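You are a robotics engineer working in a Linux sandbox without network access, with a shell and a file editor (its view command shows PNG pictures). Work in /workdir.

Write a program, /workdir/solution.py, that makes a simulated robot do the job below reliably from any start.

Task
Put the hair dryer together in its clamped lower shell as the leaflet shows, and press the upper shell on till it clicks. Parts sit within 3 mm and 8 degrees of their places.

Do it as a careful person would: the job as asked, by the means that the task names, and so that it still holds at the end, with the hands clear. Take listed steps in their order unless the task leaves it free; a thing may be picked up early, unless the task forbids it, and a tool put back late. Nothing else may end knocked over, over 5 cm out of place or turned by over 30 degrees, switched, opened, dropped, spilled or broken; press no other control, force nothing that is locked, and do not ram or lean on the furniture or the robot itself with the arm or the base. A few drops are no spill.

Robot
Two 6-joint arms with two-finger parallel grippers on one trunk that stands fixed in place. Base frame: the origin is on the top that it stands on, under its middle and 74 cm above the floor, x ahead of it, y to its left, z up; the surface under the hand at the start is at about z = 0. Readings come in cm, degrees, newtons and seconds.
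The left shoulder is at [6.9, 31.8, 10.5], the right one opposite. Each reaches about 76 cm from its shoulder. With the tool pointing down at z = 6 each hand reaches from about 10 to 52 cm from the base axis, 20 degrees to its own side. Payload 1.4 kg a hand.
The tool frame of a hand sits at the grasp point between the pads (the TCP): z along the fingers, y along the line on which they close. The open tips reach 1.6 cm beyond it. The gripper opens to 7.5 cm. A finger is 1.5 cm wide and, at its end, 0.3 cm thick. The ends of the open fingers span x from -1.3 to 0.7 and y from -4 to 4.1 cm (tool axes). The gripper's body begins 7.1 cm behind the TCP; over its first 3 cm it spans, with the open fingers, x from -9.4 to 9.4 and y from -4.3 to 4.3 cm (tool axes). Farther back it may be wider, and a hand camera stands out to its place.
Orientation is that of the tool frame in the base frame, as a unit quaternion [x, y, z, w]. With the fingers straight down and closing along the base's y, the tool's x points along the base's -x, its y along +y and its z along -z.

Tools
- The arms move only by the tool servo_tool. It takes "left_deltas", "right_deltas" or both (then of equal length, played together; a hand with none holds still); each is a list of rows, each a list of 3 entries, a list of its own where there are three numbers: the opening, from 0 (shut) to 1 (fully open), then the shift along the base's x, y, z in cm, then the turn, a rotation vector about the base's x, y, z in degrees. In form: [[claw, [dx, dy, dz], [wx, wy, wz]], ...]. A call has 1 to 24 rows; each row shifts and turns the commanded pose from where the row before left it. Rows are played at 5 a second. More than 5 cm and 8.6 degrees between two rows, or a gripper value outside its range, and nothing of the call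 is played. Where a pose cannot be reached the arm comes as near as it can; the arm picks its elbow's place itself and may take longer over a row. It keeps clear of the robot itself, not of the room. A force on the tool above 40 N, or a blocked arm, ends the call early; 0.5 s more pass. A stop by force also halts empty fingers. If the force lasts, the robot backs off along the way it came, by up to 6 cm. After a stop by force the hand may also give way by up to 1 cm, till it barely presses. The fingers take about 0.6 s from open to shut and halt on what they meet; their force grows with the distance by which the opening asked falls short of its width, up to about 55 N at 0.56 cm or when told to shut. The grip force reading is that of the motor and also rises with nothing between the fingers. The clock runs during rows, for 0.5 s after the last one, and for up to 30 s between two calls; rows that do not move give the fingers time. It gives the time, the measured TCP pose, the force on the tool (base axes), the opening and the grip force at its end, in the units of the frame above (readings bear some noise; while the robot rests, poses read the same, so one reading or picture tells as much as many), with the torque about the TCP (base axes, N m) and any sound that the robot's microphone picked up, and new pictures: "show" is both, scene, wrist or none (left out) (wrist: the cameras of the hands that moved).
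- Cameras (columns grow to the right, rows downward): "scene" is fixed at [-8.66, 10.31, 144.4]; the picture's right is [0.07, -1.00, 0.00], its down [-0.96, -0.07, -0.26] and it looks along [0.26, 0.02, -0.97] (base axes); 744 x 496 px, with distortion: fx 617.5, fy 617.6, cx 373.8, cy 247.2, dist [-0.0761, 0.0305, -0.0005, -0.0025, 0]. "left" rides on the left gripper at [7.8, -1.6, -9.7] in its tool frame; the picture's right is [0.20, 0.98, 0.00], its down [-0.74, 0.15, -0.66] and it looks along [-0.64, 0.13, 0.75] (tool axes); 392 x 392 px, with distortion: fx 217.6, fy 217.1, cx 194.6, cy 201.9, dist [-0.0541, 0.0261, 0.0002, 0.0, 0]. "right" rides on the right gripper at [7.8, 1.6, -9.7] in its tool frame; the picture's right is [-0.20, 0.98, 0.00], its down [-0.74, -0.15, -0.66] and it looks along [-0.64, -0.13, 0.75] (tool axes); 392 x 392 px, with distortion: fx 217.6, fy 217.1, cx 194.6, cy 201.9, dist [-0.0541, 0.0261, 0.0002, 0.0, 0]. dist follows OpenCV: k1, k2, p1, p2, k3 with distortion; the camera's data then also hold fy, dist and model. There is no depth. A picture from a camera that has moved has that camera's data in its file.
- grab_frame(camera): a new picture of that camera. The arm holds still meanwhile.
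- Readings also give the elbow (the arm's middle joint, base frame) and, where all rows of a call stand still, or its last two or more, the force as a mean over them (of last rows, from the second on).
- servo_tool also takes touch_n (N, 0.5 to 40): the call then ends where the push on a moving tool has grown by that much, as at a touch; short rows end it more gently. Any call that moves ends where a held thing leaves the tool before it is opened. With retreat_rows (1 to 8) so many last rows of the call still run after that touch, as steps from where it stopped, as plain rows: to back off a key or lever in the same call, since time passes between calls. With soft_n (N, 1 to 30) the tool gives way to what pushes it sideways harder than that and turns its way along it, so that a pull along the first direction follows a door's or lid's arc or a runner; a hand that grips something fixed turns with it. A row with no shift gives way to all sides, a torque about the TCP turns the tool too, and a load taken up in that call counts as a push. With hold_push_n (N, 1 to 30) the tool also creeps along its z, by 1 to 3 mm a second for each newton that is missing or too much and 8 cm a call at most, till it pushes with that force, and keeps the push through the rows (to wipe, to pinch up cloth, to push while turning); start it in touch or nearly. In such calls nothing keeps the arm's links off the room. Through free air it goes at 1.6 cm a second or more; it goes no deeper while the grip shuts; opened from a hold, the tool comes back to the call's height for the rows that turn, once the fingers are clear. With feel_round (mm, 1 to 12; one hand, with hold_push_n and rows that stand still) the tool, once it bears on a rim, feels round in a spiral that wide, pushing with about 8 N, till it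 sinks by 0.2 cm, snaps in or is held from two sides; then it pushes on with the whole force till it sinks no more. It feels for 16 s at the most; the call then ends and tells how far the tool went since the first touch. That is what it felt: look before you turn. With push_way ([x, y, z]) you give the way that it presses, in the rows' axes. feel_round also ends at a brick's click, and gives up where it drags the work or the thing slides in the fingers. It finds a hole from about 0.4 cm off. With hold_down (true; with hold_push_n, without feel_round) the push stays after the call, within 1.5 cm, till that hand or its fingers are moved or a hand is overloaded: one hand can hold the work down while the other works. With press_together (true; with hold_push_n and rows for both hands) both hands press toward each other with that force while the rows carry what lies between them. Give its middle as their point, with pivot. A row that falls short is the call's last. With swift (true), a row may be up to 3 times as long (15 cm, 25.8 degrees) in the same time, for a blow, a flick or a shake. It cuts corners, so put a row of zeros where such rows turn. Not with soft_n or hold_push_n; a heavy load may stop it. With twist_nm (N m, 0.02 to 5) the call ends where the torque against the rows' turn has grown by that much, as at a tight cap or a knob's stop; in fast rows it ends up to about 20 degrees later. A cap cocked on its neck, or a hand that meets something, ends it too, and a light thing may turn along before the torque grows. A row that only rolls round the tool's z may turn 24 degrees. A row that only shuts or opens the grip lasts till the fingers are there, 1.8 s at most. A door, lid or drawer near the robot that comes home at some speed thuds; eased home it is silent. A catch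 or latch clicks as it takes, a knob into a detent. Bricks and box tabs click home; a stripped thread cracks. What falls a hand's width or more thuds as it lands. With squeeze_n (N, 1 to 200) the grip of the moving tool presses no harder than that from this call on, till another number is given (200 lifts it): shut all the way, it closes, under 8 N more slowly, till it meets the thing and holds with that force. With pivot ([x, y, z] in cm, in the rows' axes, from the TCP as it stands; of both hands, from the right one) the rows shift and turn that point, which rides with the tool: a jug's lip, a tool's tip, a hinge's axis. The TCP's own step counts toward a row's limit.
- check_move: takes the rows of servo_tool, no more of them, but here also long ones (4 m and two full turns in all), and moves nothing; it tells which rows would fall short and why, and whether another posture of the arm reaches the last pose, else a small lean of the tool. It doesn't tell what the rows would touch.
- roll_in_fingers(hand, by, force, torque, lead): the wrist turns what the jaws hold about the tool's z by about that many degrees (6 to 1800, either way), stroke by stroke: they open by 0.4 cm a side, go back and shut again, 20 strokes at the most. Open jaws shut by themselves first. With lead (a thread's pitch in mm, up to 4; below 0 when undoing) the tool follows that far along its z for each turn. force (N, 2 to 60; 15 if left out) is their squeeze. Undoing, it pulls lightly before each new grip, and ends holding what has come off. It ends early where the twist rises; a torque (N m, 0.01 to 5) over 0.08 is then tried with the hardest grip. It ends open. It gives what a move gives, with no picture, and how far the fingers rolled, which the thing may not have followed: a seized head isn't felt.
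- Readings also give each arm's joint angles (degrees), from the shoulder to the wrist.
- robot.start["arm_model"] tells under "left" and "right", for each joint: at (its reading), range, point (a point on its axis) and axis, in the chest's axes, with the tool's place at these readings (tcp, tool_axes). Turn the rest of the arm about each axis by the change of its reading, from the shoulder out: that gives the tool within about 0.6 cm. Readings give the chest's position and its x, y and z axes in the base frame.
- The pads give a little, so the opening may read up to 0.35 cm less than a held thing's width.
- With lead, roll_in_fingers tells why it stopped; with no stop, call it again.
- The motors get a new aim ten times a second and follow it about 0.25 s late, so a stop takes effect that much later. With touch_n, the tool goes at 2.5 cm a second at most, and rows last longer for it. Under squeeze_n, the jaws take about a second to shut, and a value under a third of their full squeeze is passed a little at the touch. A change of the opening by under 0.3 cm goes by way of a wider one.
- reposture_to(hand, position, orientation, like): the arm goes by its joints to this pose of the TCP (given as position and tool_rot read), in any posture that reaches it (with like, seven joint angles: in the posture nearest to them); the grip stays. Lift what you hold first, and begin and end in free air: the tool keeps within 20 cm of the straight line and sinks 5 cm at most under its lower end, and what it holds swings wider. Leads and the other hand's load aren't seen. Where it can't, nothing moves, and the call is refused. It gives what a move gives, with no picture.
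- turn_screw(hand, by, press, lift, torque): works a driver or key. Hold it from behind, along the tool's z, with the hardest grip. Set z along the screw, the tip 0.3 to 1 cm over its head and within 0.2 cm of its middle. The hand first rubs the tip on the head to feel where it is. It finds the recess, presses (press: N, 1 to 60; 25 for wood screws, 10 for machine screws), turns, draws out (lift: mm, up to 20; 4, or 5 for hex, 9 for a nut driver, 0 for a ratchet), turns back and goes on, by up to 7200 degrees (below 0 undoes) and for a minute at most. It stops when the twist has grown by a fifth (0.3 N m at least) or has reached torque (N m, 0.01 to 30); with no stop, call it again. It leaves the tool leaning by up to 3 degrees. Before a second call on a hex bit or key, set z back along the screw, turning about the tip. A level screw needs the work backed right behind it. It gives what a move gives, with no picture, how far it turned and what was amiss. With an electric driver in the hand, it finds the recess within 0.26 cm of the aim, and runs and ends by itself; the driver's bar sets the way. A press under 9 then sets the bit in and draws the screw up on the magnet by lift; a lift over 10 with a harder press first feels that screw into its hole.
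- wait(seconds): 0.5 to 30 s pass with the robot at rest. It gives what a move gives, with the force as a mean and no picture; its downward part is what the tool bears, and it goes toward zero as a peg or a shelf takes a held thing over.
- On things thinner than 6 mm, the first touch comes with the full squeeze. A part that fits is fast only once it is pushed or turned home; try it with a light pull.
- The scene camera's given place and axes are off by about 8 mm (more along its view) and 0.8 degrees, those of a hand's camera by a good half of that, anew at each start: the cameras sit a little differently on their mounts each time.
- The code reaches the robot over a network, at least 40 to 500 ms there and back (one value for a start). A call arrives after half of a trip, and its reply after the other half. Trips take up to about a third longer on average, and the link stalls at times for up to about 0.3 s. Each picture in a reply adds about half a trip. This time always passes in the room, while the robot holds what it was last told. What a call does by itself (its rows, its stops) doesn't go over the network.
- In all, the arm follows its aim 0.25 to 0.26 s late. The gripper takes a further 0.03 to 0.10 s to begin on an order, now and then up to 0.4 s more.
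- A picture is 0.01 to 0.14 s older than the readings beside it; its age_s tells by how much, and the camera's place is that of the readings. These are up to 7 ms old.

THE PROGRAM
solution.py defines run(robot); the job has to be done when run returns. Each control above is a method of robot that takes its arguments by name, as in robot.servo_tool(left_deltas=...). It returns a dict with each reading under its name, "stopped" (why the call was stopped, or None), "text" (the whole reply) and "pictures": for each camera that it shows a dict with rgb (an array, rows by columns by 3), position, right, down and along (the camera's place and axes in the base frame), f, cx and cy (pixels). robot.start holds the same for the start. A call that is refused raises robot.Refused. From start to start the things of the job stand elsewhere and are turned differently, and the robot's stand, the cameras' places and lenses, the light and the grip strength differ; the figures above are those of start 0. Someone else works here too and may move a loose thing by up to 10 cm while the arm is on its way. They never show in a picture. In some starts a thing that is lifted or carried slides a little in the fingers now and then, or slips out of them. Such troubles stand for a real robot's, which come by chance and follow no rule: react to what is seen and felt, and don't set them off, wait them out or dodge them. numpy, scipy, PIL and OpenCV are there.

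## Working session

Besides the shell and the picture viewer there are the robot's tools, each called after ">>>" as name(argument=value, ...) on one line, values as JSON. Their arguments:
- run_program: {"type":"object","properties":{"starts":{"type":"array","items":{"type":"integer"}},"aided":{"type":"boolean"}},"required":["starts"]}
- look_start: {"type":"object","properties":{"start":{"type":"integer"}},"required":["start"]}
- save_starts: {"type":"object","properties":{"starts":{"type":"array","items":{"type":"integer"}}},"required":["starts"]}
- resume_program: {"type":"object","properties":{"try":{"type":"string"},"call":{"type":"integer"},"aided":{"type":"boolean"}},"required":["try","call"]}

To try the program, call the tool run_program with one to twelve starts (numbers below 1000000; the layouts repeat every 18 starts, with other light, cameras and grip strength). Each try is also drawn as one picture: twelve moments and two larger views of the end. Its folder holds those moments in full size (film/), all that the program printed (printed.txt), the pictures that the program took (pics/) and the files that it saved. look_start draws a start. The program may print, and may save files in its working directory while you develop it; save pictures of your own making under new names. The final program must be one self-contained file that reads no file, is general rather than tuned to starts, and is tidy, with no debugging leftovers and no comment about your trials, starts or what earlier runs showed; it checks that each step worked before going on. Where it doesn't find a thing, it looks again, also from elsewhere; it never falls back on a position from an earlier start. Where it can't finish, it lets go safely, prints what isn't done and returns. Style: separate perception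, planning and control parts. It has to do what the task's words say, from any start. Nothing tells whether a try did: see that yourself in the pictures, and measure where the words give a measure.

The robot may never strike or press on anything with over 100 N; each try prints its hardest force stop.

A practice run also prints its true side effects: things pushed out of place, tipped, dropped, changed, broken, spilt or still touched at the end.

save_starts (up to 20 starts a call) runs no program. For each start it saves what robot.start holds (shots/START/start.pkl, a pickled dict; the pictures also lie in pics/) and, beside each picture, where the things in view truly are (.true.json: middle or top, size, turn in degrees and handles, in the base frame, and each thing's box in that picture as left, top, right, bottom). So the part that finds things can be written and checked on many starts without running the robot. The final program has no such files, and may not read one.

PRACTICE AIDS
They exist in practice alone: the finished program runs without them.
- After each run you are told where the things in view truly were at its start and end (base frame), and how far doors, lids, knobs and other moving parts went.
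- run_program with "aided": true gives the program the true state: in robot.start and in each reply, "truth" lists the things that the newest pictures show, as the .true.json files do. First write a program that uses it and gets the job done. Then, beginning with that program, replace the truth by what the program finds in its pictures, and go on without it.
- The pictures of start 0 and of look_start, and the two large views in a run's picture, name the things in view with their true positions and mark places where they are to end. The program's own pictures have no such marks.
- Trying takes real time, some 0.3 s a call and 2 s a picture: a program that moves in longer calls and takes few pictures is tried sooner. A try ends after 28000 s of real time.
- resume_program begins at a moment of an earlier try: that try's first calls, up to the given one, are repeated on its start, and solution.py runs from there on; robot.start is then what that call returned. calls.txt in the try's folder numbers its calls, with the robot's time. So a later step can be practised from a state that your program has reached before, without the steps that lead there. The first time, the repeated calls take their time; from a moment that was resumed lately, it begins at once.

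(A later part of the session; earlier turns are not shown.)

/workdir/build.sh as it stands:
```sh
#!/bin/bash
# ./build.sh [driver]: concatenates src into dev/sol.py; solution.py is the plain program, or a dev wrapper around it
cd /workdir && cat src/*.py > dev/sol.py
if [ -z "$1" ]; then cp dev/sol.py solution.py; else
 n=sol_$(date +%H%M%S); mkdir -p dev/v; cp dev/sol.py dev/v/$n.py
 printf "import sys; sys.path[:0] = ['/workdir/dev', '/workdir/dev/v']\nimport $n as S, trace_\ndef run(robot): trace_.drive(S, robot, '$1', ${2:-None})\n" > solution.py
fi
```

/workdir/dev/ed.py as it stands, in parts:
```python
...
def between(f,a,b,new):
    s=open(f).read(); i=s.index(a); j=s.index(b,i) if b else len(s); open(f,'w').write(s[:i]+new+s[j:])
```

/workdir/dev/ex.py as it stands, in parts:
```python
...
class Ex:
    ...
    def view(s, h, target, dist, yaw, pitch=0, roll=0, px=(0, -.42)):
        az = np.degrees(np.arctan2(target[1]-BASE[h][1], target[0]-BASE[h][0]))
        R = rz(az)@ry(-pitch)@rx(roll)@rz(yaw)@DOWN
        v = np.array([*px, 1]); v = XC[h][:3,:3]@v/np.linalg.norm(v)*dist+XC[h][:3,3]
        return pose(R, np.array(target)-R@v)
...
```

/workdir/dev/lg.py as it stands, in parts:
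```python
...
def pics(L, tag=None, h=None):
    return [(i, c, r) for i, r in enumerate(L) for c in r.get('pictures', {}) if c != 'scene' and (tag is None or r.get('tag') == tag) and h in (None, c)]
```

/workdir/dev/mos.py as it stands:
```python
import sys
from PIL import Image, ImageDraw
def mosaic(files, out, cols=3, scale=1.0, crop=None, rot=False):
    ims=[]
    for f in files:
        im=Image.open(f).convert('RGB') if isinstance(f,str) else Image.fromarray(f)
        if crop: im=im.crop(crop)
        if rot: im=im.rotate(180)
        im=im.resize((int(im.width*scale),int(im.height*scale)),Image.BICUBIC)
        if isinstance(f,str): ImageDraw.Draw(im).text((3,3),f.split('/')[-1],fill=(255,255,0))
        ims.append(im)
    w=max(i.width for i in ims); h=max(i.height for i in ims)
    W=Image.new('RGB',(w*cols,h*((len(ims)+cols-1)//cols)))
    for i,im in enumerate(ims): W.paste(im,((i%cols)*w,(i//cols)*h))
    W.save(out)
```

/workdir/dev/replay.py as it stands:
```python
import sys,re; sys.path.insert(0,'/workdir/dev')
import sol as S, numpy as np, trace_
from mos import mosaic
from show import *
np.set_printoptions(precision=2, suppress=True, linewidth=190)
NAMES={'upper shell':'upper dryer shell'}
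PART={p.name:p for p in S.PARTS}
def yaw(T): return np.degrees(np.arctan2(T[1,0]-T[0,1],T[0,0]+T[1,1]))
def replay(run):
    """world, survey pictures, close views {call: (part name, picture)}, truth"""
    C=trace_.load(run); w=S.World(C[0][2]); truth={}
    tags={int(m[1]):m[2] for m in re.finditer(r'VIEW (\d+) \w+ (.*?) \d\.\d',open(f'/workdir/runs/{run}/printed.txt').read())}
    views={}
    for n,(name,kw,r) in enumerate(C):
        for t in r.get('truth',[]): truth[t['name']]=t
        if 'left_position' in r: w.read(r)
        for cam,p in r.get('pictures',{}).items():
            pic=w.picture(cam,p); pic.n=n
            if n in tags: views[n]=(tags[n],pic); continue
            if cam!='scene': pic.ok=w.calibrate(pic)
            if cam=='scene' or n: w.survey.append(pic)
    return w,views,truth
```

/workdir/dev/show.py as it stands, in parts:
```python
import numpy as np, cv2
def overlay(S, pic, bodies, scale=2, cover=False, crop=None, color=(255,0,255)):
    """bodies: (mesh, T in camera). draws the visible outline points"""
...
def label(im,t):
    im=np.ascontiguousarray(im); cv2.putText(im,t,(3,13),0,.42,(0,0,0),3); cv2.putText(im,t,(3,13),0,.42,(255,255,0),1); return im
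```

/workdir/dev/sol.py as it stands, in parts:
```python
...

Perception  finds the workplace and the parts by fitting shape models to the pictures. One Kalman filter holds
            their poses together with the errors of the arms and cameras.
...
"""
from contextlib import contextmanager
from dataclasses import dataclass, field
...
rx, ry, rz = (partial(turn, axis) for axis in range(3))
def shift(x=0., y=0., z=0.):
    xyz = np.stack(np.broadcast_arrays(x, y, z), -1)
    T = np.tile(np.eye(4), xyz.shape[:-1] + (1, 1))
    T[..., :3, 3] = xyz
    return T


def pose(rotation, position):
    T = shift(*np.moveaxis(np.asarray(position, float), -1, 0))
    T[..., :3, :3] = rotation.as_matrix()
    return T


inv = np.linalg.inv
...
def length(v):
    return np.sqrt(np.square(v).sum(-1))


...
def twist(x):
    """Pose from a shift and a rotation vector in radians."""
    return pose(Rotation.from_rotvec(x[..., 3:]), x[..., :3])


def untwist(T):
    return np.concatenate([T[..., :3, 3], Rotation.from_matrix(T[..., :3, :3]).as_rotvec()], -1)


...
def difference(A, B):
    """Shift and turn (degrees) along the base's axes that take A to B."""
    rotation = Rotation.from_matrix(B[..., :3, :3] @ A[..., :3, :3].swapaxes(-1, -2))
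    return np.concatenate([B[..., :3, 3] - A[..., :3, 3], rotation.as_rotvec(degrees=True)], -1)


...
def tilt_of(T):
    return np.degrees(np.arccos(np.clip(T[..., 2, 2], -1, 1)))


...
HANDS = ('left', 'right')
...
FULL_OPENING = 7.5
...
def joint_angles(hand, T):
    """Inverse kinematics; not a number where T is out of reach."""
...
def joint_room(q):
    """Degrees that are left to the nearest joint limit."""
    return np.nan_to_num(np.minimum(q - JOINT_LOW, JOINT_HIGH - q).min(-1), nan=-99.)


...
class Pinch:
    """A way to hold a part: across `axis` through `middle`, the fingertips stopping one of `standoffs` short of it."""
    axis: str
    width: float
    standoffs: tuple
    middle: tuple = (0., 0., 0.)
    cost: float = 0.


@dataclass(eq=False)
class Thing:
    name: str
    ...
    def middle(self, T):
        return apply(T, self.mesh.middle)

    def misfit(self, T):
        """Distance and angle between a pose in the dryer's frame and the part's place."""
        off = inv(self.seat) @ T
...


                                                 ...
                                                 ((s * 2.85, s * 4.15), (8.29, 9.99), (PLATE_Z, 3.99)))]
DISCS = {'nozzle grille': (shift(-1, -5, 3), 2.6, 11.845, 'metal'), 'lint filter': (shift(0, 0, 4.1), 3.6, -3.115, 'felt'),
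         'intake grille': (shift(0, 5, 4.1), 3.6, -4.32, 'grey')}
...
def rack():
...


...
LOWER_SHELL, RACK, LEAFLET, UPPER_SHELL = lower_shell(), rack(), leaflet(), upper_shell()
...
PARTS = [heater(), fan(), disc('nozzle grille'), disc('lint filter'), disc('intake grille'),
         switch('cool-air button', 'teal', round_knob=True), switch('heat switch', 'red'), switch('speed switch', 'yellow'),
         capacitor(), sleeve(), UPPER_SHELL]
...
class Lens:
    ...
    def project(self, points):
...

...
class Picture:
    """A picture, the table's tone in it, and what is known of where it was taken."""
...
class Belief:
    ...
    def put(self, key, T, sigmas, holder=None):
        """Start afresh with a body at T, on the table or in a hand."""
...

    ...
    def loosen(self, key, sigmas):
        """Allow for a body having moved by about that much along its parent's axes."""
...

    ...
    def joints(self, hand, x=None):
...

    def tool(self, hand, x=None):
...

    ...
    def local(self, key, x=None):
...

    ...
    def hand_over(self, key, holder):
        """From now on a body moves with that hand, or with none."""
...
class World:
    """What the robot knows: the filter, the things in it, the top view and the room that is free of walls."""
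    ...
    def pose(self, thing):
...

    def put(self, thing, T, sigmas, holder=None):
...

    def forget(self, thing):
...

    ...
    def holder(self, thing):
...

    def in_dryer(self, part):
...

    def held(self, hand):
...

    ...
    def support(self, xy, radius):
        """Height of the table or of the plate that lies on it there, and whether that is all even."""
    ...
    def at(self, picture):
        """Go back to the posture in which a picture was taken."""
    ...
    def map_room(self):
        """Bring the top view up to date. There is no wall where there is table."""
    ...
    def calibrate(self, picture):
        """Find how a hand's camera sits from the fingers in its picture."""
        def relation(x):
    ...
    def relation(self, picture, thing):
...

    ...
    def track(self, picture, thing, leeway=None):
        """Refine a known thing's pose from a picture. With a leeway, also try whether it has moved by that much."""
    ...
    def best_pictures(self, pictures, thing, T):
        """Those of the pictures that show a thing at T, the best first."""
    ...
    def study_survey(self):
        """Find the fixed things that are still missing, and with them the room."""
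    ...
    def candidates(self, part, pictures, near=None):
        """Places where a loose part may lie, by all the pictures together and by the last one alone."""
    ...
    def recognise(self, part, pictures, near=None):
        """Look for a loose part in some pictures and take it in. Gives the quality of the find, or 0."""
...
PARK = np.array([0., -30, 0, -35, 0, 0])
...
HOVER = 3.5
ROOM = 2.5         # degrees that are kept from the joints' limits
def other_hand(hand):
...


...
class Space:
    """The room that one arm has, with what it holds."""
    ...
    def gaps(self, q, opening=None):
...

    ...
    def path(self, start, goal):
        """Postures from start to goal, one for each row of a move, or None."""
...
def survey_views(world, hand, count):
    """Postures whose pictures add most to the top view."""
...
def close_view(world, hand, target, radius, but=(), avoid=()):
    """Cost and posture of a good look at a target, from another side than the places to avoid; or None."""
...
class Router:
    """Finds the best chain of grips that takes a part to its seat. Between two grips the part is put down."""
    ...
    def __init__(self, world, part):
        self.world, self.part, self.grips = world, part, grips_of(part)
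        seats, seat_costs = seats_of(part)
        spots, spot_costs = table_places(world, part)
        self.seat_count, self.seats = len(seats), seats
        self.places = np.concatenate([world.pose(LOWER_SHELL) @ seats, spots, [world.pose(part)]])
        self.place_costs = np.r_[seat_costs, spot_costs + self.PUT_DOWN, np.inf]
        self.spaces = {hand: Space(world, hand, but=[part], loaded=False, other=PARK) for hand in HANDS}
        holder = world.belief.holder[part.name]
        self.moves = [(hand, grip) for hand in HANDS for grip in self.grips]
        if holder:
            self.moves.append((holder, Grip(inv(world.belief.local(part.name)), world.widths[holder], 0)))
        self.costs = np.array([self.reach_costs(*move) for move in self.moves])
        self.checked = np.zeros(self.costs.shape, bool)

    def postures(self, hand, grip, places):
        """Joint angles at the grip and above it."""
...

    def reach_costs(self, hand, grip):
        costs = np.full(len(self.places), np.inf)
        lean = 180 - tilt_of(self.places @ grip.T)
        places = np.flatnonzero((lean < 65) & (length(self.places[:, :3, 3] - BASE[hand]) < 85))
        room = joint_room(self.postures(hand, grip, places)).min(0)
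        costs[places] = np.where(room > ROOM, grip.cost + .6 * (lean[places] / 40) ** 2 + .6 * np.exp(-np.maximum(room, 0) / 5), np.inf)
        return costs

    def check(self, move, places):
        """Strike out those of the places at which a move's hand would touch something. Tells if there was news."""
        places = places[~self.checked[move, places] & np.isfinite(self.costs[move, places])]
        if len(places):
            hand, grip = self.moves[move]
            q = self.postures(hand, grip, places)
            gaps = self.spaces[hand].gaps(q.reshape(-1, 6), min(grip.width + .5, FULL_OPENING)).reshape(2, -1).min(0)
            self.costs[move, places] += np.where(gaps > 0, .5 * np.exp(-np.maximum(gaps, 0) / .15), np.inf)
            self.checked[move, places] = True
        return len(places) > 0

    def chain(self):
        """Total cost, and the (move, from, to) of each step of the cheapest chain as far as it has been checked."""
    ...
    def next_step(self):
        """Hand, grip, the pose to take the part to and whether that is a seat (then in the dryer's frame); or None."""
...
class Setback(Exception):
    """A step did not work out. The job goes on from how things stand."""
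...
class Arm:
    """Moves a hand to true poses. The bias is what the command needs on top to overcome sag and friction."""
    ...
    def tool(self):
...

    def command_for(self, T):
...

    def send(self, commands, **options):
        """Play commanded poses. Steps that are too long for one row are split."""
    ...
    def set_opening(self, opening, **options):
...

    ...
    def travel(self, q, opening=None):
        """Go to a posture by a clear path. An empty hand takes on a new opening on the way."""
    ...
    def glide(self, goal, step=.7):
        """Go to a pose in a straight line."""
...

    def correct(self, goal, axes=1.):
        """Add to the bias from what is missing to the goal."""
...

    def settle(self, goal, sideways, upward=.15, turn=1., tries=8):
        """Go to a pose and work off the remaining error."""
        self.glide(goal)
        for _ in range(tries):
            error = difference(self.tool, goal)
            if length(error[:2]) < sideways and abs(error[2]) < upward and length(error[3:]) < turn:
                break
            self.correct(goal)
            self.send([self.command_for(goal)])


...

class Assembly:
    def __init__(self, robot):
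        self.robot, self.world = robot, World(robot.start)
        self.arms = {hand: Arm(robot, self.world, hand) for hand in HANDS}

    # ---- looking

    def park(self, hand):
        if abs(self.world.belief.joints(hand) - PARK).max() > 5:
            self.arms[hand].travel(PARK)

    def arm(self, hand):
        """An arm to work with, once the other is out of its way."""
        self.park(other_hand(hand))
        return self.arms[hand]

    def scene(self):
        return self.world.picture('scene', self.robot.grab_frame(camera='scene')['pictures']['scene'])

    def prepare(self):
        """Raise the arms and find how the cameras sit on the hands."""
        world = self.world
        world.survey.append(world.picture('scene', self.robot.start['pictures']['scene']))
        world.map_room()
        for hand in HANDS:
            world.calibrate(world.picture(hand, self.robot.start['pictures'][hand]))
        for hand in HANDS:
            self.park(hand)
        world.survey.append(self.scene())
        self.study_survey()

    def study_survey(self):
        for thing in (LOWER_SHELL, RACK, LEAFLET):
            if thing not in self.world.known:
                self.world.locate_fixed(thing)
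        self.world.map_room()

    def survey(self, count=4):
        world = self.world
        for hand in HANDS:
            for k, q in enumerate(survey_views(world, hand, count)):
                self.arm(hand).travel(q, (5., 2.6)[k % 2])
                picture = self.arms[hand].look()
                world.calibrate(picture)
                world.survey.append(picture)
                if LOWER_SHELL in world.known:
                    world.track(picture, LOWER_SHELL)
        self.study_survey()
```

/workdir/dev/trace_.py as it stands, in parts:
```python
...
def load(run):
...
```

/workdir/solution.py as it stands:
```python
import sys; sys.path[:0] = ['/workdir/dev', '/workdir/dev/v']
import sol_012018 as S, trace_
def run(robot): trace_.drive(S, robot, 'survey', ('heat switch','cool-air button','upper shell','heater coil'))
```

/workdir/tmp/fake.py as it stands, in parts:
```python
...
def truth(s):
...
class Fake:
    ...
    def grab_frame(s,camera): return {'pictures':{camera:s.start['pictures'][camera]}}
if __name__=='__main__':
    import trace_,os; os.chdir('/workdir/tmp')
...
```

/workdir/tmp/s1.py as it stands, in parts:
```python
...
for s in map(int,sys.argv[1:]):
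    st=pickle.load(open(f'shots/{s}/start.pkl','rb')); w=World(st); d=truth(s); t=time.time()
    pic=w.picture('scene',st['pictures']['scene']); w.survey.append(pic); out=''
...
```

```bash
cd /workdir && python - <<'E'
import sys; sys.path.insert(0,'dev'); from ed import *
sub('src/50_planning.py',
("""    cost: float


def grips_of""","""    cost: float
    slack: float = 0.    # 1 for a grip that is already taken: it may come nearer to the limits


def grips_of"""),
("world.widths[holder], 0)))","world.widths[holder], 0., 1.)))"),
("        holder = world.belief.holder[part.name]\n","        self.errors = {hand: world.belief.joints(hand) - world.belief.posture[hand].q for hand in HANDS}\n        holder = world.holder(part)\n"),
("""        room = joint_room(self.postures(hand, grip, places)).min(0)
        costs[places] = np.where(room > ROOM, grip.cost + .6 * (lean[places] / 40) ** 2 + .6 * np.exp(-np.maximum(room, 0) / 5), np.inf)
""","""        q = self.postures(hand, grip, places)
        room = np.minimum(joint_room(q), joint_room(q - self.errors[hand])).min(0) + 2.5 * grip.slack
        cost = grip.cost + .6 * (lean[places] / 40) ** 2 + np.exp(-np.maximum(room - ROOM, 0) / 4)
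        costs[places] = np.where(room > ROOM + 1, cost, np.inf)
"""),
(""".reshape(2, -1).min(0)
""",""".reshape(2, -1).min(0)
            gaps += .25 * grip.slack
"""))
sub('src/60_arm.py',
("""    def settle(self, goal""","""    def lower(self, goal, step, overdrive):
        \"\"\"Go straight down toward a pose until something holds the hand up. Gives the height that is left.\"\"\"
        aim = height = self.tool[2, 3] - goal[2, 3]
        lag = 0.
        while height - aim < lag + overdrive and aim > -1.5:
            aim -= step
            self.correct(goal, np.array([1, 1, 0, 1, 1, 1]))
            self.send([self.command_for(shift(z=aim) @ goal)])
            before, height = height, self.tool[2, 3] - goal[2, 3]
            if before - height > .7 * step:
                lag = height - aim
        return height

    def settle(self, goal"""))
between('src/70_job.py',"class Assembly:",None,'''class Assembly:
    TRIES = 14                                   # steps that one part may take
    SQUEEZE = 35.
    MOVED = [1.5, 1.5, .1, 1, 1, 12]             # what may have happened to a part on the table ...
    SLIPPED = [.4, .03, .4, .7, 8, .7]           # ... and in the fingers

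    def __init__(self, robot):
        self.robot, self.world = robot, World(robot.start)
        self.arms = {hand: Arm(robot, self.world, hand) for hand in HANDS}
        self.fitted, self.inspected = [], None

    # ---- looking

    def park(self, hand):
        if abs(self.world.belief.joints(hand) - PARK).max() > 5:
            self.arms[hand].travel(PARK)

    def arm(self, hand):
        """An arm to work with, once the other is out of its way."""
        self.park(other_hand(hand))
        return self.arms[hand]

    def scene(self):
        return self.world.picture('scene', self.robot.grab_frame(camera='scene')['pictures']['scene'])

    def look(self, arm):
        """A picture from a hand, which also tells anew where the arm is against the fixture and the rack."""
        picture = arm.look()
        for thing in (LOWER_SHELL, RACK):
            if thing in self.world.known and self.world.best_pictures([picture], thing, self.world.pose(thing)):
                self.world.track(picture, thing)
        return picture

    def prepare(self):
        """Find how the cameras sit on the hands, raise the arms and find the workplace."""
        world = self.world
        world.survey.append(world.picture('scene', self.robot.start['pictures']['scene']))
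        world.map_room()
        for hand in HANDS:
            world.calibrate(world.picture(hand, self.robot.start['pictures'][hand]))
        for hand in HANDS:
            self.park(hand)
        world.survey.append(self.scene())
        world.study_survey()
        for _ in range(3):
            self.survey()
            if all(thing in world.known for thing in (LOWER_SHELL, RACK, LEAFLET)):
                break
        if LOWER_SHELL not in world.known:
            raise Setback('the lower shell was not found')
        self.take_stock(world.survey[::-1][:-1])

    def survey(self, count=3):
        """Look over the table with both hands."""
        world, pictures = self.world, []
        for hand in HANDS:
            for k, q in enumerate(survey_views(world, hand, count)):
                with suppress(Setback):
                    self.arm(hand).travel(q, (5., 2.6)[k % 2])
                    pictures.append(self.arms[hand].look())
                    world.calibrate(pictures[-1])
                    for thing in (LOWER_SHELL, RACK, LEAFLET):
                        if thing in world.known and world.best_pictures(pictures[-1:], thing, world.pose(thing)):
                            world.track(pictures[-1], thing)
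        world.survey += pictures
        world.study_survey()
        return pictures

    def take_stock(self, pictures):
        """Look for the parts whose places are not known, those that are plainest to see first."""
        for part in sorted(PARTS, key=lambda part: (part is not UPPER_SHELL, -part.clarity)):
            if part not in self.world.known and part not in self.fitted:
                self.world.recognise(part, pictures)

    def close_look(self, place, thing, earlier=()):
        """A picture of a place from near by, from another side than the earlier ones."""
        eyes = [picture.pose[:3, 3] for picture in earlier]
        views = [(*view, hand) for hand in HANDS if (view := close_view(self.world, hand, place, thing.mesh.radius, [thing], eyes))]
        if not views:
            raise Setback(f'no way to look at the {thing.name}')
        _, q, hand = min(views, key=lambda view: view[0] + 2 * bool(earlier and view[2] != earlier[0].camera))
        self.arm(hand).travel(q, FULL_OPENING)
        return self.look(self.arms[hand])

    def inspect(self, part, place):
        """Find out how a part lies near that place, from two sides or three."""
        pictures = [self.close_look(place, part)]
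        for enough in (World.GOOD, World.SURE, World.GOOD + .1):
            quality = self.world.recognise(part, pictures, place)
            if len(pictures) > 1 and (quality > enough or not quality) or len(pictures) == 3:
                return quality > enough
            place = part.middle(self.world.pose(part)) if quality else place
            pictures.append(self.close_look(place, part, pictures))

    def find(self, part):
        """Make sure of a loose part: where it was seen last, then wherever new pictures suggest."""
        world = self.world
        if part in world.known and self.inspect(part, part.middle(world.pose(part))):
            return
        for thorough in (False, True):
            world.forget(part)
            pictures = self.survey() if thorough else []
            for hand in HANDS:
                self.park(hand)
            pictures.append(self.scene())
            seen = [part.middle(world.pose(part))] if world.recognise(part, pictures) else []
            for place in seen or world.candidates(part, pictures)[:1 + 2 * thorough]:
                if self.inspect(part, place):
                    return
        world.forget(part)
        raise Setback(f'the {part.name} was not found')

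    # ---- handling

    def above(self, hand, T):
        q = joint_angles(hand, shift(z=HOVER) @ T)
        if joint_room(q) < 0:
            raise Setback(f'the {hand} hand cannot reach there')
        return q

    def pick(self, arm, part, grip):
        world, hand = self.world, arm.hand
        planned = world.pose(part) @ grip.T
        way = joint_angles(hand, shift(z=np.array([0, 1, 2, HOVER])) @ planned)
        openings = np.minimum(grip.width + np.array([2.2, 1.5, 1., .7]), FULL_OPENING)
        space = Space(world, hand, but=[part])
        opening = next((opening for opening in openings if space.gaps(way, opening).min() > .15), openings[-1])
        arm.travel(self.above(hand, planned), opening)
        for height, leeway in ((HOVER, self.MOVED), (1.6, None)):
            arm.settle(shift(z=height) @ world.pose(part) @ grip.T, .05 * height + .05)
            fit = world.track(self.look(arm), part, leeway)
            change = difference(planned, world.pose(part) @ grip.T)
            if leeway and not fit or length(change[:3]) > 2.5 or length(change[3:]) > 15:
                raise Setback(f'the {part.name} is not where it was')
        goal = world.pose(part) @ grip.T
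        arm.settle(goal, .08, .1)
        arm.set_opening(0, squeeze_n=self.SQUEEZE)
        world.widths[hand] = grip.width
        if not self.holds(arm):
            self.let_go(arm, opening)
            raise Setback(f'the fingers closed to {world.opening[hand]:.1f} cm on the {part.name}')
        off = untwist(inv(arm.tool) @ world.pose(part) @ grip.T) * [1, 0, 1, 0, 1, 0]
        world.put(part, twist(off) @ inv(grip.T), [.1, .03, .1, .5, 2, .5], hand)
        arm.glide(shift(z=HOVER) @ arm.tool, .5)
        self.check_hold(arm, part)

    def holds(self, arm):
        return -.36 < self.world.opening[arm.hand] - self.world.widths[arm.hand] < .3 and self.world.opening[arm.hand] > .1

    def check_hold(self, arm, part):
        """See that a part is still in the fingers, and how."""
        if not self.holds(arm):
            raise Setback(f'the {part.name} slipped out')
        self.world.track(self.look(arm), part, self.SLIPPED)

    def let_go(self, arm, opening):
        """Stop pressing, open the fingers and draw them straight up."""
        arm.send([arm.command_for(arm.tool)])
        part = self.world.held(arm.hand)
        if part:
            self.world.belief.hand_over(part.name, None)
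        arm.set_opening(opening)
        arm.glide(shift(z=HOVER) @ arm.tool, .5)

    def put_down(self, arm, part, place):
        world = self.world
        z, _ = world.support(part.middle(place)[:2], 1.)
        goal = shift(z=z) @ place @ inv(world.belief.local(part.name))
        arm.travel(self.above(arm.hand, goal))
        self.check_hold(arm, part)
        goal = shift(z=z) @ place @ inv(world.belief.local(part.name))
        arm.settle(shift(z=.8) @ goal, .2)
        arm.lower(goal, .25, .4)
        self.let_go(arm, world.widths[arm.hand] + 1.2)
        world.belief.loosen(part.name, [.2, .2, .2, 3, 3, 3])
        self.inspected = part if world.track(self.look(arm), part, self.MOVED) else None

    def insert(self, arm, part, seat):
        world = self.world

        def goal():
            return world.pose(LOWER_SHELL) @ seat @ inv(world.belief.local(part.name))
        arm.travel(self.above(arm.hand, goal()))
        self.check_hold(arm, part)
        for attempt in range(5):
            for sideways in (.1, .04):
                arm.settle(shift(z=part.entry + .4) @ goal(), sideways, .15, .6)
                if sideways > .05:
                    self.check_hold(arm, part)
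            if arm.lower(goal(), .25, .5) < .25:
                break
            world.belief.loosen(part.name, np.multiply(self.SLIPPED, .25))
        else:
            raise Setback(f'the {part.name} did not go in')
        self.let_go(arm, world.widths[arm.hand] + .5)
        world.belief.loosen(part.name, [.1, .1, .1, 2, 2, 2])
        self.inspected = None
        if not (world.track(self.look(arm), part, [.4, .4, .4, 8, 8, 8]) and self.in_place(part)):
            raise Setback(f'the {part.name} does not sit right')

    def in_place(self, part):
        distance, angle = part.misfit(self.world.in_dryer(part))
        return distance < .28 and angle < 7

    # ---- the job

    def step(self, part):
        """Take a part one step nearer to its place. Tells whether it is there."""
        world = self.world
        if not world.holder(part) and self.inspected is not part:
            self.find(part)
            if self.in_place(part):
                return True
        self.inspected = None
        plan = Router(world, part).next_step()
        if plan is None:
            raise Setback(f'no grip takes the {part.name} to its place')
        hand, grip, target, seated = plan
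        if not world.holder(part):
            self.pick(self.arm(hand), part, grip)
        elif seated:
            self.insert(self.arm(hand), part, target)
            return True
        else:
            self.put_down(self.arm(hand), part, target)
        return False

    def recover(self):
        """After a setback, see what the hands still hold."""
        for arm in self.arms.values():
            part = self.world.held(arm.hand)
            if part and not self.holds(arm):
                self.world.belief.hand_over(part.name, None)

    def fit(self, part):
        for _ in range(self.TRIES):
            try:
                if self.step(part):
                    self.fitted.append(part)
                    return
            except Setback as setback:
                print(f'{part.name}: {setback}')
                self.recover()
        raise Setback(f'the {part.name} could not be fitted')
''')
sub('src/10_geometry.py',("import contextmanager","import contextmanager, suppress"))
E
cat src/*.py > dev/sol.py
cat > tmp/r1.py <<'E'
# router on all layouts, from the truth
import sys,time,pickle; sys.path.insert(0,'dev'); sys.path.insert(0,'tmp')
from replay import *
from fake import truth
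def world(s):
    st=pickle.load(open(f'shots/{s}/start.pkl','rb')); d=truth(s); w=S.World(st); w.survey.append(w.picture('scene',st['pictures']['scene']))
    t=d['nozzle grille']; R=S.rz(t['yaw']+90); F=S.shift(*t['centre'][:2])@R@S.shift(9.3,-19.6); w.put(S.LOWER_SHELL,F,[.1]*6)
    w.put(S.RACK,S.shift(*d['lint filter']['centre'][:2])@R,[.1]*6)
    t=d.get('leaflet'); w.put(S.LEAFLET,S.shift(*t['centre'][:2])@S.rz(t['yaw']+90)@S.shift(-9.65) if t else F@S.shift(11,-2),[.1]*6)
    for p in S.PARTS:
        t=d.get(NAMES.get(p.name,p.name))
        if t: R=S.rz(t['yaw']+90); w.put(p,S.shift(*(t['centre']-p.middle(R)))@R,[.1]*6)
    w.map_room(); c=np.array([(-35,-48),(73,-48),(73,100),(-35,100)]) if s%18!=9 else np.array([(-50,-40),(105,-40),(105,47),(-50,47)]); w.walls=S.ConvexHull(c).equations
    return w
if __name__=='__main__':
  for s in map(int,sys.argv[1:]):
    w=world(s); out=[]; t0=time.time()
    for p in S.PARTS:
        if p not in w.known: out.append('?'); continue
        r=S.Router(w,p); step=r.next_step(); cost,steps=r.chain()
        out.append(p.name[:4]+':'+('NONE' if step is None else '>'.join(r.moves[m][0][0].upper()+'%.0f'%(180-S.tilt_of(r.places[t]@r.moves[m][1].T)) for m,o,t in steps)+'(%.1f)'%cost))
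        w.put(p,w.pose(S.LOWER_SHELL)@p.seat,[.1]*6)
    print(s,' '.join(out),'%.0fs'%(time.time()-t0),flush=True)
E
export OMP_NUM_THREADS=1; time (timeout 500 python tmp/r1.py 0 1 2 3 4 5 6 7 8 > tmp/o1.txt 2>&1 & timeout 500 python tmp/r1.py 9 10 11 12 13 14 15 16 17 > tmp/o2.txt 2>&1; wait); cat tmp/o1.txt tmp/o2.txt
```

```text
0 heat:L0>L10(2.2) fan :L10(1.8) nozz:L10(0.4) lint:L10(0.2) inta:L10(0.3) cool:R10>L0(2.5) heat:L0(0.3) spee:L0(0.3) capa:L10(0.6) cord:R0>L0(2.3) uppe:R30>L0(3.2) 8s
1 heat:L20>L10(2.7) fan :L10(0.1) nozz:L10(0.4) lint:L10(0.2) inta:L10(0.3) cool:L10(0.6) heat:L0(0.3) spee:L0(0.4) capa:L0(0.3) cord:R0>L0(2.3) uppe:R20>L0(2.7) 8s
2 heat:L0>L0(2.2) fan :L10(0.2) nozz:L10(0.4) lint:L10(0.2) inta:L10(0.3) cool:L0(0.3) heat:L10(0.6) spee:R30>L10(3.9) capa:R10(1.1) cord:L10(0.4) uppe:R0>L0(3.3) 9s
3 heat:L40>L10(4.0) fan :L10(0.1) nozz:L10(0.4) lint:L20(0.4) inta:L20(0.5) cool:L10(0.7) heat:R20>L0(3.0) spee:NONE capa:R10(1.1) cord:NONE uppe:R20(0.6) 9s
4 heat:L10(1.5) fan :L0>L10(2.3) nozz:L10(0.4) lint:L10(0.2) inta:L10(0.3) cool:R0>L0(3.1) heat:L0(0.3) spee:R20>L0(2.8) capa:L0(0.3) cord:R0>L0(2.3) uppe:R0>L0(2.5) 8s
5 heat:L10(0.1) fan :L40>L10(3.6) nozz:L10(0.4) lint:L10(0.2) inta:L10(0.3) cool:L0(0.3) heat:R0>L0(2.4) spee:L0(0.4) capa:L0(0.2) cord:R10>L0(2.4) uppe:R0>L0(2.4) 8s
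6 heat:L10(0.1) fan :NONE nozz:L10(0.4) lint:L10(0.2) inta:L10(0.3) cool:R0>L0(2.4) heat:L0>L0(3.0) spee:R0>L0(2.4) capa:L0(0.3) cord:NONE uppe:R40(1.8) 9s
7 heat:L0(0.1) fan :L10(0.1) nozz:L10(0.4) lint:L10(0.2) ? cool:L0(0.3) heat:R0>L0(2.5) spee:L10(0.6) capa:R0>L0(2.3) cord:L0(0.2) uppe:R30(1.0) 7s
8 heat:L30>L10(8.9) fan :L10(0.5) nozz:L10(0.4) lint:L10(0.2) inta:L10(0.3) cool:L0(0.3) heat:L20>L0(2.7) ? capa:R0>L0(2.4) cord:L10(0.8) uppe:R0>L0(3.2) 6s
9 heat:L0(0.6) fan :L20(0.5) nozz:L10(0.4) lint:L20(0.5) inta:L20(0.7) cool:R30>L10(3.5) heat:R0>L10(3.0) spee:R40>L10(4.6) capa:NONE cord:NONE uppe:NONE 9s
10 heat:L0>L0(2.2) fan :L10(0.3) nozz:L10(0.4) lint:L10(0.2) inta:L10(0.3) cool:L0(0.3) heat:L0(0.3) spee:L0(0.4) capa:R0>L0(2.6) cord:L20(0.8) uppe:R20>L0(3.7) 8s
11 heat:L10(0.1) fan :L10(0.4) nozz:L10(0.4) lint:L10(0.2) inta:L10(0.3) cool:L0(0.3) heat:L0(0.4) spee:NONE capa:R0>L0(2.3) cord:L0(0.2) uppe:R10>L0(2.7) 8s
12 heat:L10(0.6) fan :L10(0.2) nozz:L10(0.4) lint:L10(0.2) inta:L10(0.3) cool:L0(0.3) heat:L0(0.4) spee:L10(0.6) capa:L0(0.2) cord:L10(0.4) uppe:R40(1.6) 7s
13 heat:L0(0.2) fan :L10(0.1) nozz:L10(0.4) lint:L10(0.2) inta:L10(0.3) cool:R0>L0(2.6) heat:L0(0.3) spee:R10>L0(3.1) capa:R0(0.5) cord:R10>L0(2.8) uppe:R20(0.5) 9s
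14 heat:L10(0.1) fan :L20(0.8) nozz:L10(0.4) lint:L10(0.2) inta:L10(0.3) cool:L0(0.4) heat:R0>L0(2.4) spee:R20>L0(2.7) capa:L0(0.2) cord:R0>L0(2.3) uppe:R20>L0(2.7) 8s
15 heat:L20>L10(2.5) fan :L10(0.8) nozz:L10(0.4) lint:L10(0.2) inta:L10(0.3) cool:L0(0.4) heat:R10>L0(2.6) ? capa:R0>L0(2.4) cord:L0(0.2) uppe:R10>L0(2.7) 7s
16 heat:L0(0.1) fan :L10(0.1) nozz:L10(0.4) lint:L10(0.2) ? cool:R0>L0(2.5) heat:L0(0.3) ? capa:L0(0.3) ? uppe:R30(1.0) 5s
17 heat:L10(0.3) fan :L10(0.1) nozz:L10(0.4) lint:L10(0.2) inta:L10(0.3) ? heat:L0(0.4) spee:L0(0.3) ? cord:R0>L0(2.3) uppe:R30>L0(3.9) 6s
real	1m20.111s
user	2m28.610s
sys	0m0.977s
```

```bash
cd /workdir && cat > dev/drivers.py <<'E'
import numpy as np, pickle, time, functools
NAMES={'upper shell':'upper dryer shell'}
def instrument(S, tap):
    f=open('log.txt','w'); tr=open('tracks.pkl','wb'); st={'goal':None}
    def log(*a): print('[%d]'%tap.n,*a,file=f,flush=True)
    def wrap(cls,name):
        def deco(fn):
            old=getattr(cls,name); setattr(cls,name,lambda self,*a,**k: fn(old,self,*a,**k))
        return deco
    def yaw(T): return np.degrees(np.arctan2(T[1,0]-T[0,1],T[0,0]+T[1,1]))
    def vs(w,th):
        t=tap.truth.get(NAMES.get(th.name,th.name))
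        if th not in w.known or th not in S.PARTS: return ''
        T=w.pose(th); s='at %s y%.0f'%(th.middle(T),yaw(T))
        if t: s+=' err %s y%.0f (t%s)'%(th.middle(T)-t['centre'],(yaw(T)-t['yaw']-90+90)%180-90,t['tilt'])
        if w.holder(th): s+=' loc %s'%(S.untwist(w.belief.local(th.name)@S.inv(st.get('L',np.eye(4))))*[1,1,1,57.3,57.3,57.3])
        return s
    @wrap(S.World,'picture')
    def _(old,w,cam,data): p=old(w,cam,data); p.n=tap.n; return p
    @wrap(S.World,'track')
    def _(old,w,p,th,*a,**k):
        with w.at(p): T0=w.relation(p,th)(w.belief.x)
        fit=old(w,p,th,*a,**k)
        with w.at(p): T1=w.relation(p,th)(w.belief.x)
        pickle.dump((p.n,p.camera,th.name,T0,T1,fit and fit.quality),tr); tr.flush()
        d=S.difference(p.pose@T0,p.pose@T1)
        log('  track',p.n,th.name,'q%.2f c%.2f e%.2f n%d d%s'%(fit.quality,fit.colours,fit.edges,fit.size,d) if fit else 'FAIL',vs(w,th)); return fit
    @wrap(S.World,'recognise')
    def _(old,w,th,pics,*a):
        t=time.process_time(); q=old(w,th,pics,*a); log('recognise',th.name,[p.n for p in pics],'q%.2f'%q,vs(w,th),'%.0fs'%(time.process_time()-t))
        for p in pics[-3:] if a else []:
            if q:
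                with w.at(p): T1=w.relation(p,th)(w.belief.x)
                pickle.dump((p.n,p.camera,th.name,T1,T1,q),tr)
        return q
    @wrap(S.Router,'next_step')
    def _(old,r):
        out=old(r); cost,steps=r.chain()
        log('ROUTE',r.part.name,'NONE' if out is None else ' > '.join('%s lean%.0f w%.1f to %s'%(r.moves[m][0],180-S.tilt_of(r.places[t]@r.moves[m][1].T),r.moves[m][1].width,r.places[t][:2,3].round()) for m,o,t in steps)+' %.1f'%cost); return out
    @wrap(S.Arm,'send')
    def _(old,arm,*a,**k):
        try: return old(arm,*a,**k)
        finally:
            if st['goal'] is not None: log('     ',st['what'],S.difference(st['goal'],arm.tool),'F',np.round(arm.reply[arm.hand+'_force'],1),'o',arm.reply[arm.hand+'_opening'])
    for name in ('settle','lower'):
        @wrap(S.Arm,name)
        def _(old,arm,goal,*a,name=name,**k):
            st['goal'],st['what']=goal,name
            try: return old(arm,goal,*a,**k)
            finally: st['goal']=None
    @wrap(S.Arm,'set_opening')
    def _(old,arm,o,**k): old(arm,o,**k); log('opening',arm.hand,'%.2f ->'%o,arm.reply[arm.hand+'_opening'],'grip',arm.reply[arm.hand+'_grasp_force'])
    for name in ('pick','put_down','insert','find','press','recover','survey'):
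        if hasattr(S.Assembly,name):
            @wrap(S.Assembly,name)
            def _(old,job,*a,name=name,**k):
                if name=='pick': st['L']=S.inv(a[2].T)
                log(name.upper(),*[getattr(x,'name',getattr(x,'hand','')) for x in a],'t',tap.last.get('t'))
                try: return old(job,*a,**k)
                except S.Setback as e: log('SETBACK',e); raise
    @wrap(S.Assembly,'in_place')
    def _(old,job,part):
        ok=old(job,part); T=job.world.in_dryer(part)
        if S.length(T[:3,3]-part.seat[:3,3])<3: log('IN PLACE?',part.name,ok,T[:3,3]-part.seat[:3,3],np.round(part.misfit(T),2),'truth',tap.truth.get(NAMES.get(part.name,part.name)))
        return ok
    return log
def job(S, tap, arg):
    log=instrument(S,tap); job=S.Assembly(tap); job.prepare()
    for k in arg or range(11):
        try: job.fit(S.PARTS[k])
        except S.Setback as e:
            print('GAVE UP',e)
            if any(job.world.held(h) for h in S.HANDS): break
    print('fitted',[p.name[:6] for p in job.fitted])
    for h in S.HANDS: job.park(h)
E
cat > dev/tv.py <<'E'
# tv.py RUN FIRST LAST [name filter]: overlays of the tracked things
import sys,pickle; sys.path.insert(0,'/workdir/dev')
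from replay import *
run,a,b=sys.argv[1],int(sys.argv[2]),int(sys.argv[3]); flt=sys.argv[4] if len(sys.argv)>4 else ''; zoom=len(sys.argv)>5
C=trace_.load(run); TH={t.name:t for t in S.PARTS+[S.RACK,S.LEAFLET,S.LOWER_SHELL]}; by={}
with open(f'/workdir/runs/{run}/tracks.pkl','rb') as f:
    while True:
        try: n,cam,name,T0,T1,q=pickle.load(f)
        except EOFError: break
        if a<=n<=b: by.setdefault((n,cam),{})[name]=(T1,q)
ims=[]
for n in range(a,min(b+1,len(C))):
  for cam,data in C[n][2].get('pictures',{}).items():
    d=by.get((n,cam),{}); sel=[k for k in d if flt in k]
    if flt and not sel: continue
    pic=S.Picture(cam,data,np.zeros(3)); pic.pose=np.eye(4); bodies=[(TH[k].mesh,T) for k,(T,q) in d.items()]
    if zoom:
        th=TH[sel[0]]; P=th.middle(d[sel[0]][0]); r=min(190,pic.lens.focal[0]*max(th.mesh.radius,2.6)/P[2]*1.3); im=overlay(S,pic,bodies,int(np.ceil(200/r)),crop=(pic.lens.project(P),r))
        im=cv2.resize(im,(400,400),interpolation=cv2.INTER_AREA)
    else: im=cv2.resize(overlay(S,pic,bodies,1),(480,480) if cam!='scene' else (480,320))
    ims.append(label(im,f'{n} '+' '.join('%s:%s'%(k[:5],'%.2f'%q if q else 'X') for k,(T,q) in d.items())))
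mosaic(ims[:20],'/workdir/tmp/a.png',cols=min(4,len(ims)))
E
sed -i 's/^import numpy as np, cv2/import numpy as np, cv2/' dev/show.py; ./build.sh job "[0,1,2,5]"
```

```text
(no output)
```

>>> run_program(starts=[1,12], aided=true)

```text
start 1: the program ran to its end; ended at 2299 s after 993 calls; force stops 0; side effects: none; picture: runs/009_start1/film.png
truly, at the start (base frame, cm): nozzle grille middle [31.5, 39.0, 3.0], turned -90.0 degrees; lint filter middle [32.5, 44.0, 4.1], turned -90.0 degrees; intake grille middle [32.5, 49.0, 4.1], turned -90.0 degrees; heater coil middle [16.0, 38.5, 2.6], turned 138.0 degrees; fan motor middle [29.3, 26.7, 4.2], turned -23.0 degrees; cool-air button middle [43.3, 5.3, 1.6], turned -141.0 degrees; heat switch middle [17.8, 14.4, 1.6], turned 125.0 degrees; speed switch middle [35.6, 2.3, 1.6], turned 19.0 degrees; capacitor middle [38.7, 9.3, 1.1], turned -75.0 degrees; cord sleeve middle [28.5, -31.5, 1.2], turned -160.0 degrees; upper dryer shell middle [54.7, -26.5, 2.2], turned 99.0 degrees; clean sled middle [30.0, 91.0, 1.6], turned -90.0 degrees; taped drive lid middle [42.1, 87.0, 2.5], turned -90.0 degrees
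truly, at the end (base frame, cm): intake grille middle [32.5, 49.0, 4.1], turned -90.0 degrees; heater coil middle [40.5, 27.6, 5.2], turned -90.0 degrees; fan motor middle [40.5, 20.2, 5.1], turned -90.0 degrees; cool-air button middle [34.9, 19.4, 5.5], turned -90.0 degrees; heat switch middle [17.8, 14.4, 1.6], turned 125.0 degrees; speed switch middle [35.6, 2.3, 1.6], turned 19.0 degrees; capacitor middle [38.7, 9.3, 1.1], turned -75.0 degrees; cord sleeve middle [28.5, -31.5, 1.2], turned -160.0 degrees; upper dryer shell middle [54.7, -26.5, 2.2], turned 99.0 degrees; leaflet middle [62.4, 17.0, 13.3], turned -90.0 degrees
fan motor: the fan motor did not go in
nozzle grille: the nozzle grille was not found
nozzle grille: the nozzle grille was not found
nozzle grille: the nozzle grille was not found
nozzle grille: the nozzle grille was not found
nozzle grille: the nozzle grille was not found
nozzle grille: the nozzle grille was not found
nozzle grille: the nozzle grille was not found
nozzle grille: the nozzle grille was not found
nozzle grille: the nozzle grille was not found
nozzle grille: the nozzle grille was not found
nozzle grille: the nozzle grille was not found
nozzle grille: the nozzle grille was not found
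nozzle grille: the nozzle grille was not found
nozzle grille: the nozzle grille was not found
GAVE UP the nozzle grille could not be fitted
fitted ['heater', 'fan mo', 'cool-a']
calls 993 cpu 444 s robot time 2298.8 MB 581

start 12: the program ran to its end; ended at 2471 s after 944 calls; force stops 0; side effects: none; picture: runs/009_start12/film.png
truly, at the start (base frame, cm): nozzle grille middle [31.5, 39.0, 3.0], turned -90.0 degrees; lint filter middle [32.5, 44.0, 4.1], turned -90.0 degrees; intake grille middle [32.5, 49.0, 4.1], turned -90.0 degrees; heater coil middle [55.7, 49.1, 2.6], turned -82.0 degrees; fan motor middle [44.0, 50.6, 4.1], turned -90.0 degrees; cool-air button middle [34.1, 7.8, 1.6], turned -17.0 degrees; heat switch middle [40.2, 9.4, 1.6], turned 33.0 degrees; speed switch middle [43.8, 4.7, 1.6], turned -107.0 degrees; capacitor middle [18.2, 12.5, 1.1], turned -29.0 degrees; cord sleeve middle [18.2, -14.8, 1.2], turned 160.0 degrees; upper dryer shell middle [50.2, -17.8, 2.3], turned -3.0 degrees; clean sled middle [30.0, 91.0, 1.6], turned -90.0 degrees; taped drive lid middle [42.1, 87.0, 2.5], turned -90.0 degrees
truly, at the end (base frame, cm): intake grille middle [32.5, 49.0, 4.1], turned -90.0 degrees; heater coil middle [40.5, 27.5, 5.1], turned -90.0 degrees; fan motor middle [40.5, 18.7, 5.2], turned 90.0 degrees; cool-air button middle [34.9, 19.4, 5.5], turned 89.0 degrees; heat switch middle [40.2, 9.4, 1.6], turned 33.0 degrees; speed switch middle [43.8, 4.7, 1.6], turned -107.0 degrees; capacitor middle [18.2, 12.5, 1.1], turned -29.0 degrees; cord sleeve middle [18.2, -14.8, 1.2], turned 160.0 degrees; upper dryer shell middle [50.2, -17.8, 2.3], turned -3.0 degrees; leaflet middle [60.8, 20.3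, 13.3], turned -92.0 degrees
fan motor: the fan motor did not go in
fan motor: the fan motor does not sit right
nozzle grille: the nozzle grille was not found
nozzle grille: the nozzle grille was not found
nozzle grille: the nozzle grille was not found
nozzle grille: the nozzle grille was not found
nozzle grille: the nozzle grille was not found
nozzle grille: the nozzle grille was not found
nozzle grille: the nozzle grille was not found
nozzle grille: the nozzle grille was not found
nozzle grille: the nozzle grille was not found
nozzle grille: the nozzle grille was not found
nozzle grille: the nozzle grille was not found
nozzle grille: the nozzle grille was not found
nozzle grille: the nozzle grille was not found
nozzle grille: the nozzle grille was not found
GAVE UP the nozzle grille could not be fitted
fitted ['heater', 'fan mo', 'cool-a']
calls 944 cpu 446 s robot time 2471.2 MB 582
```

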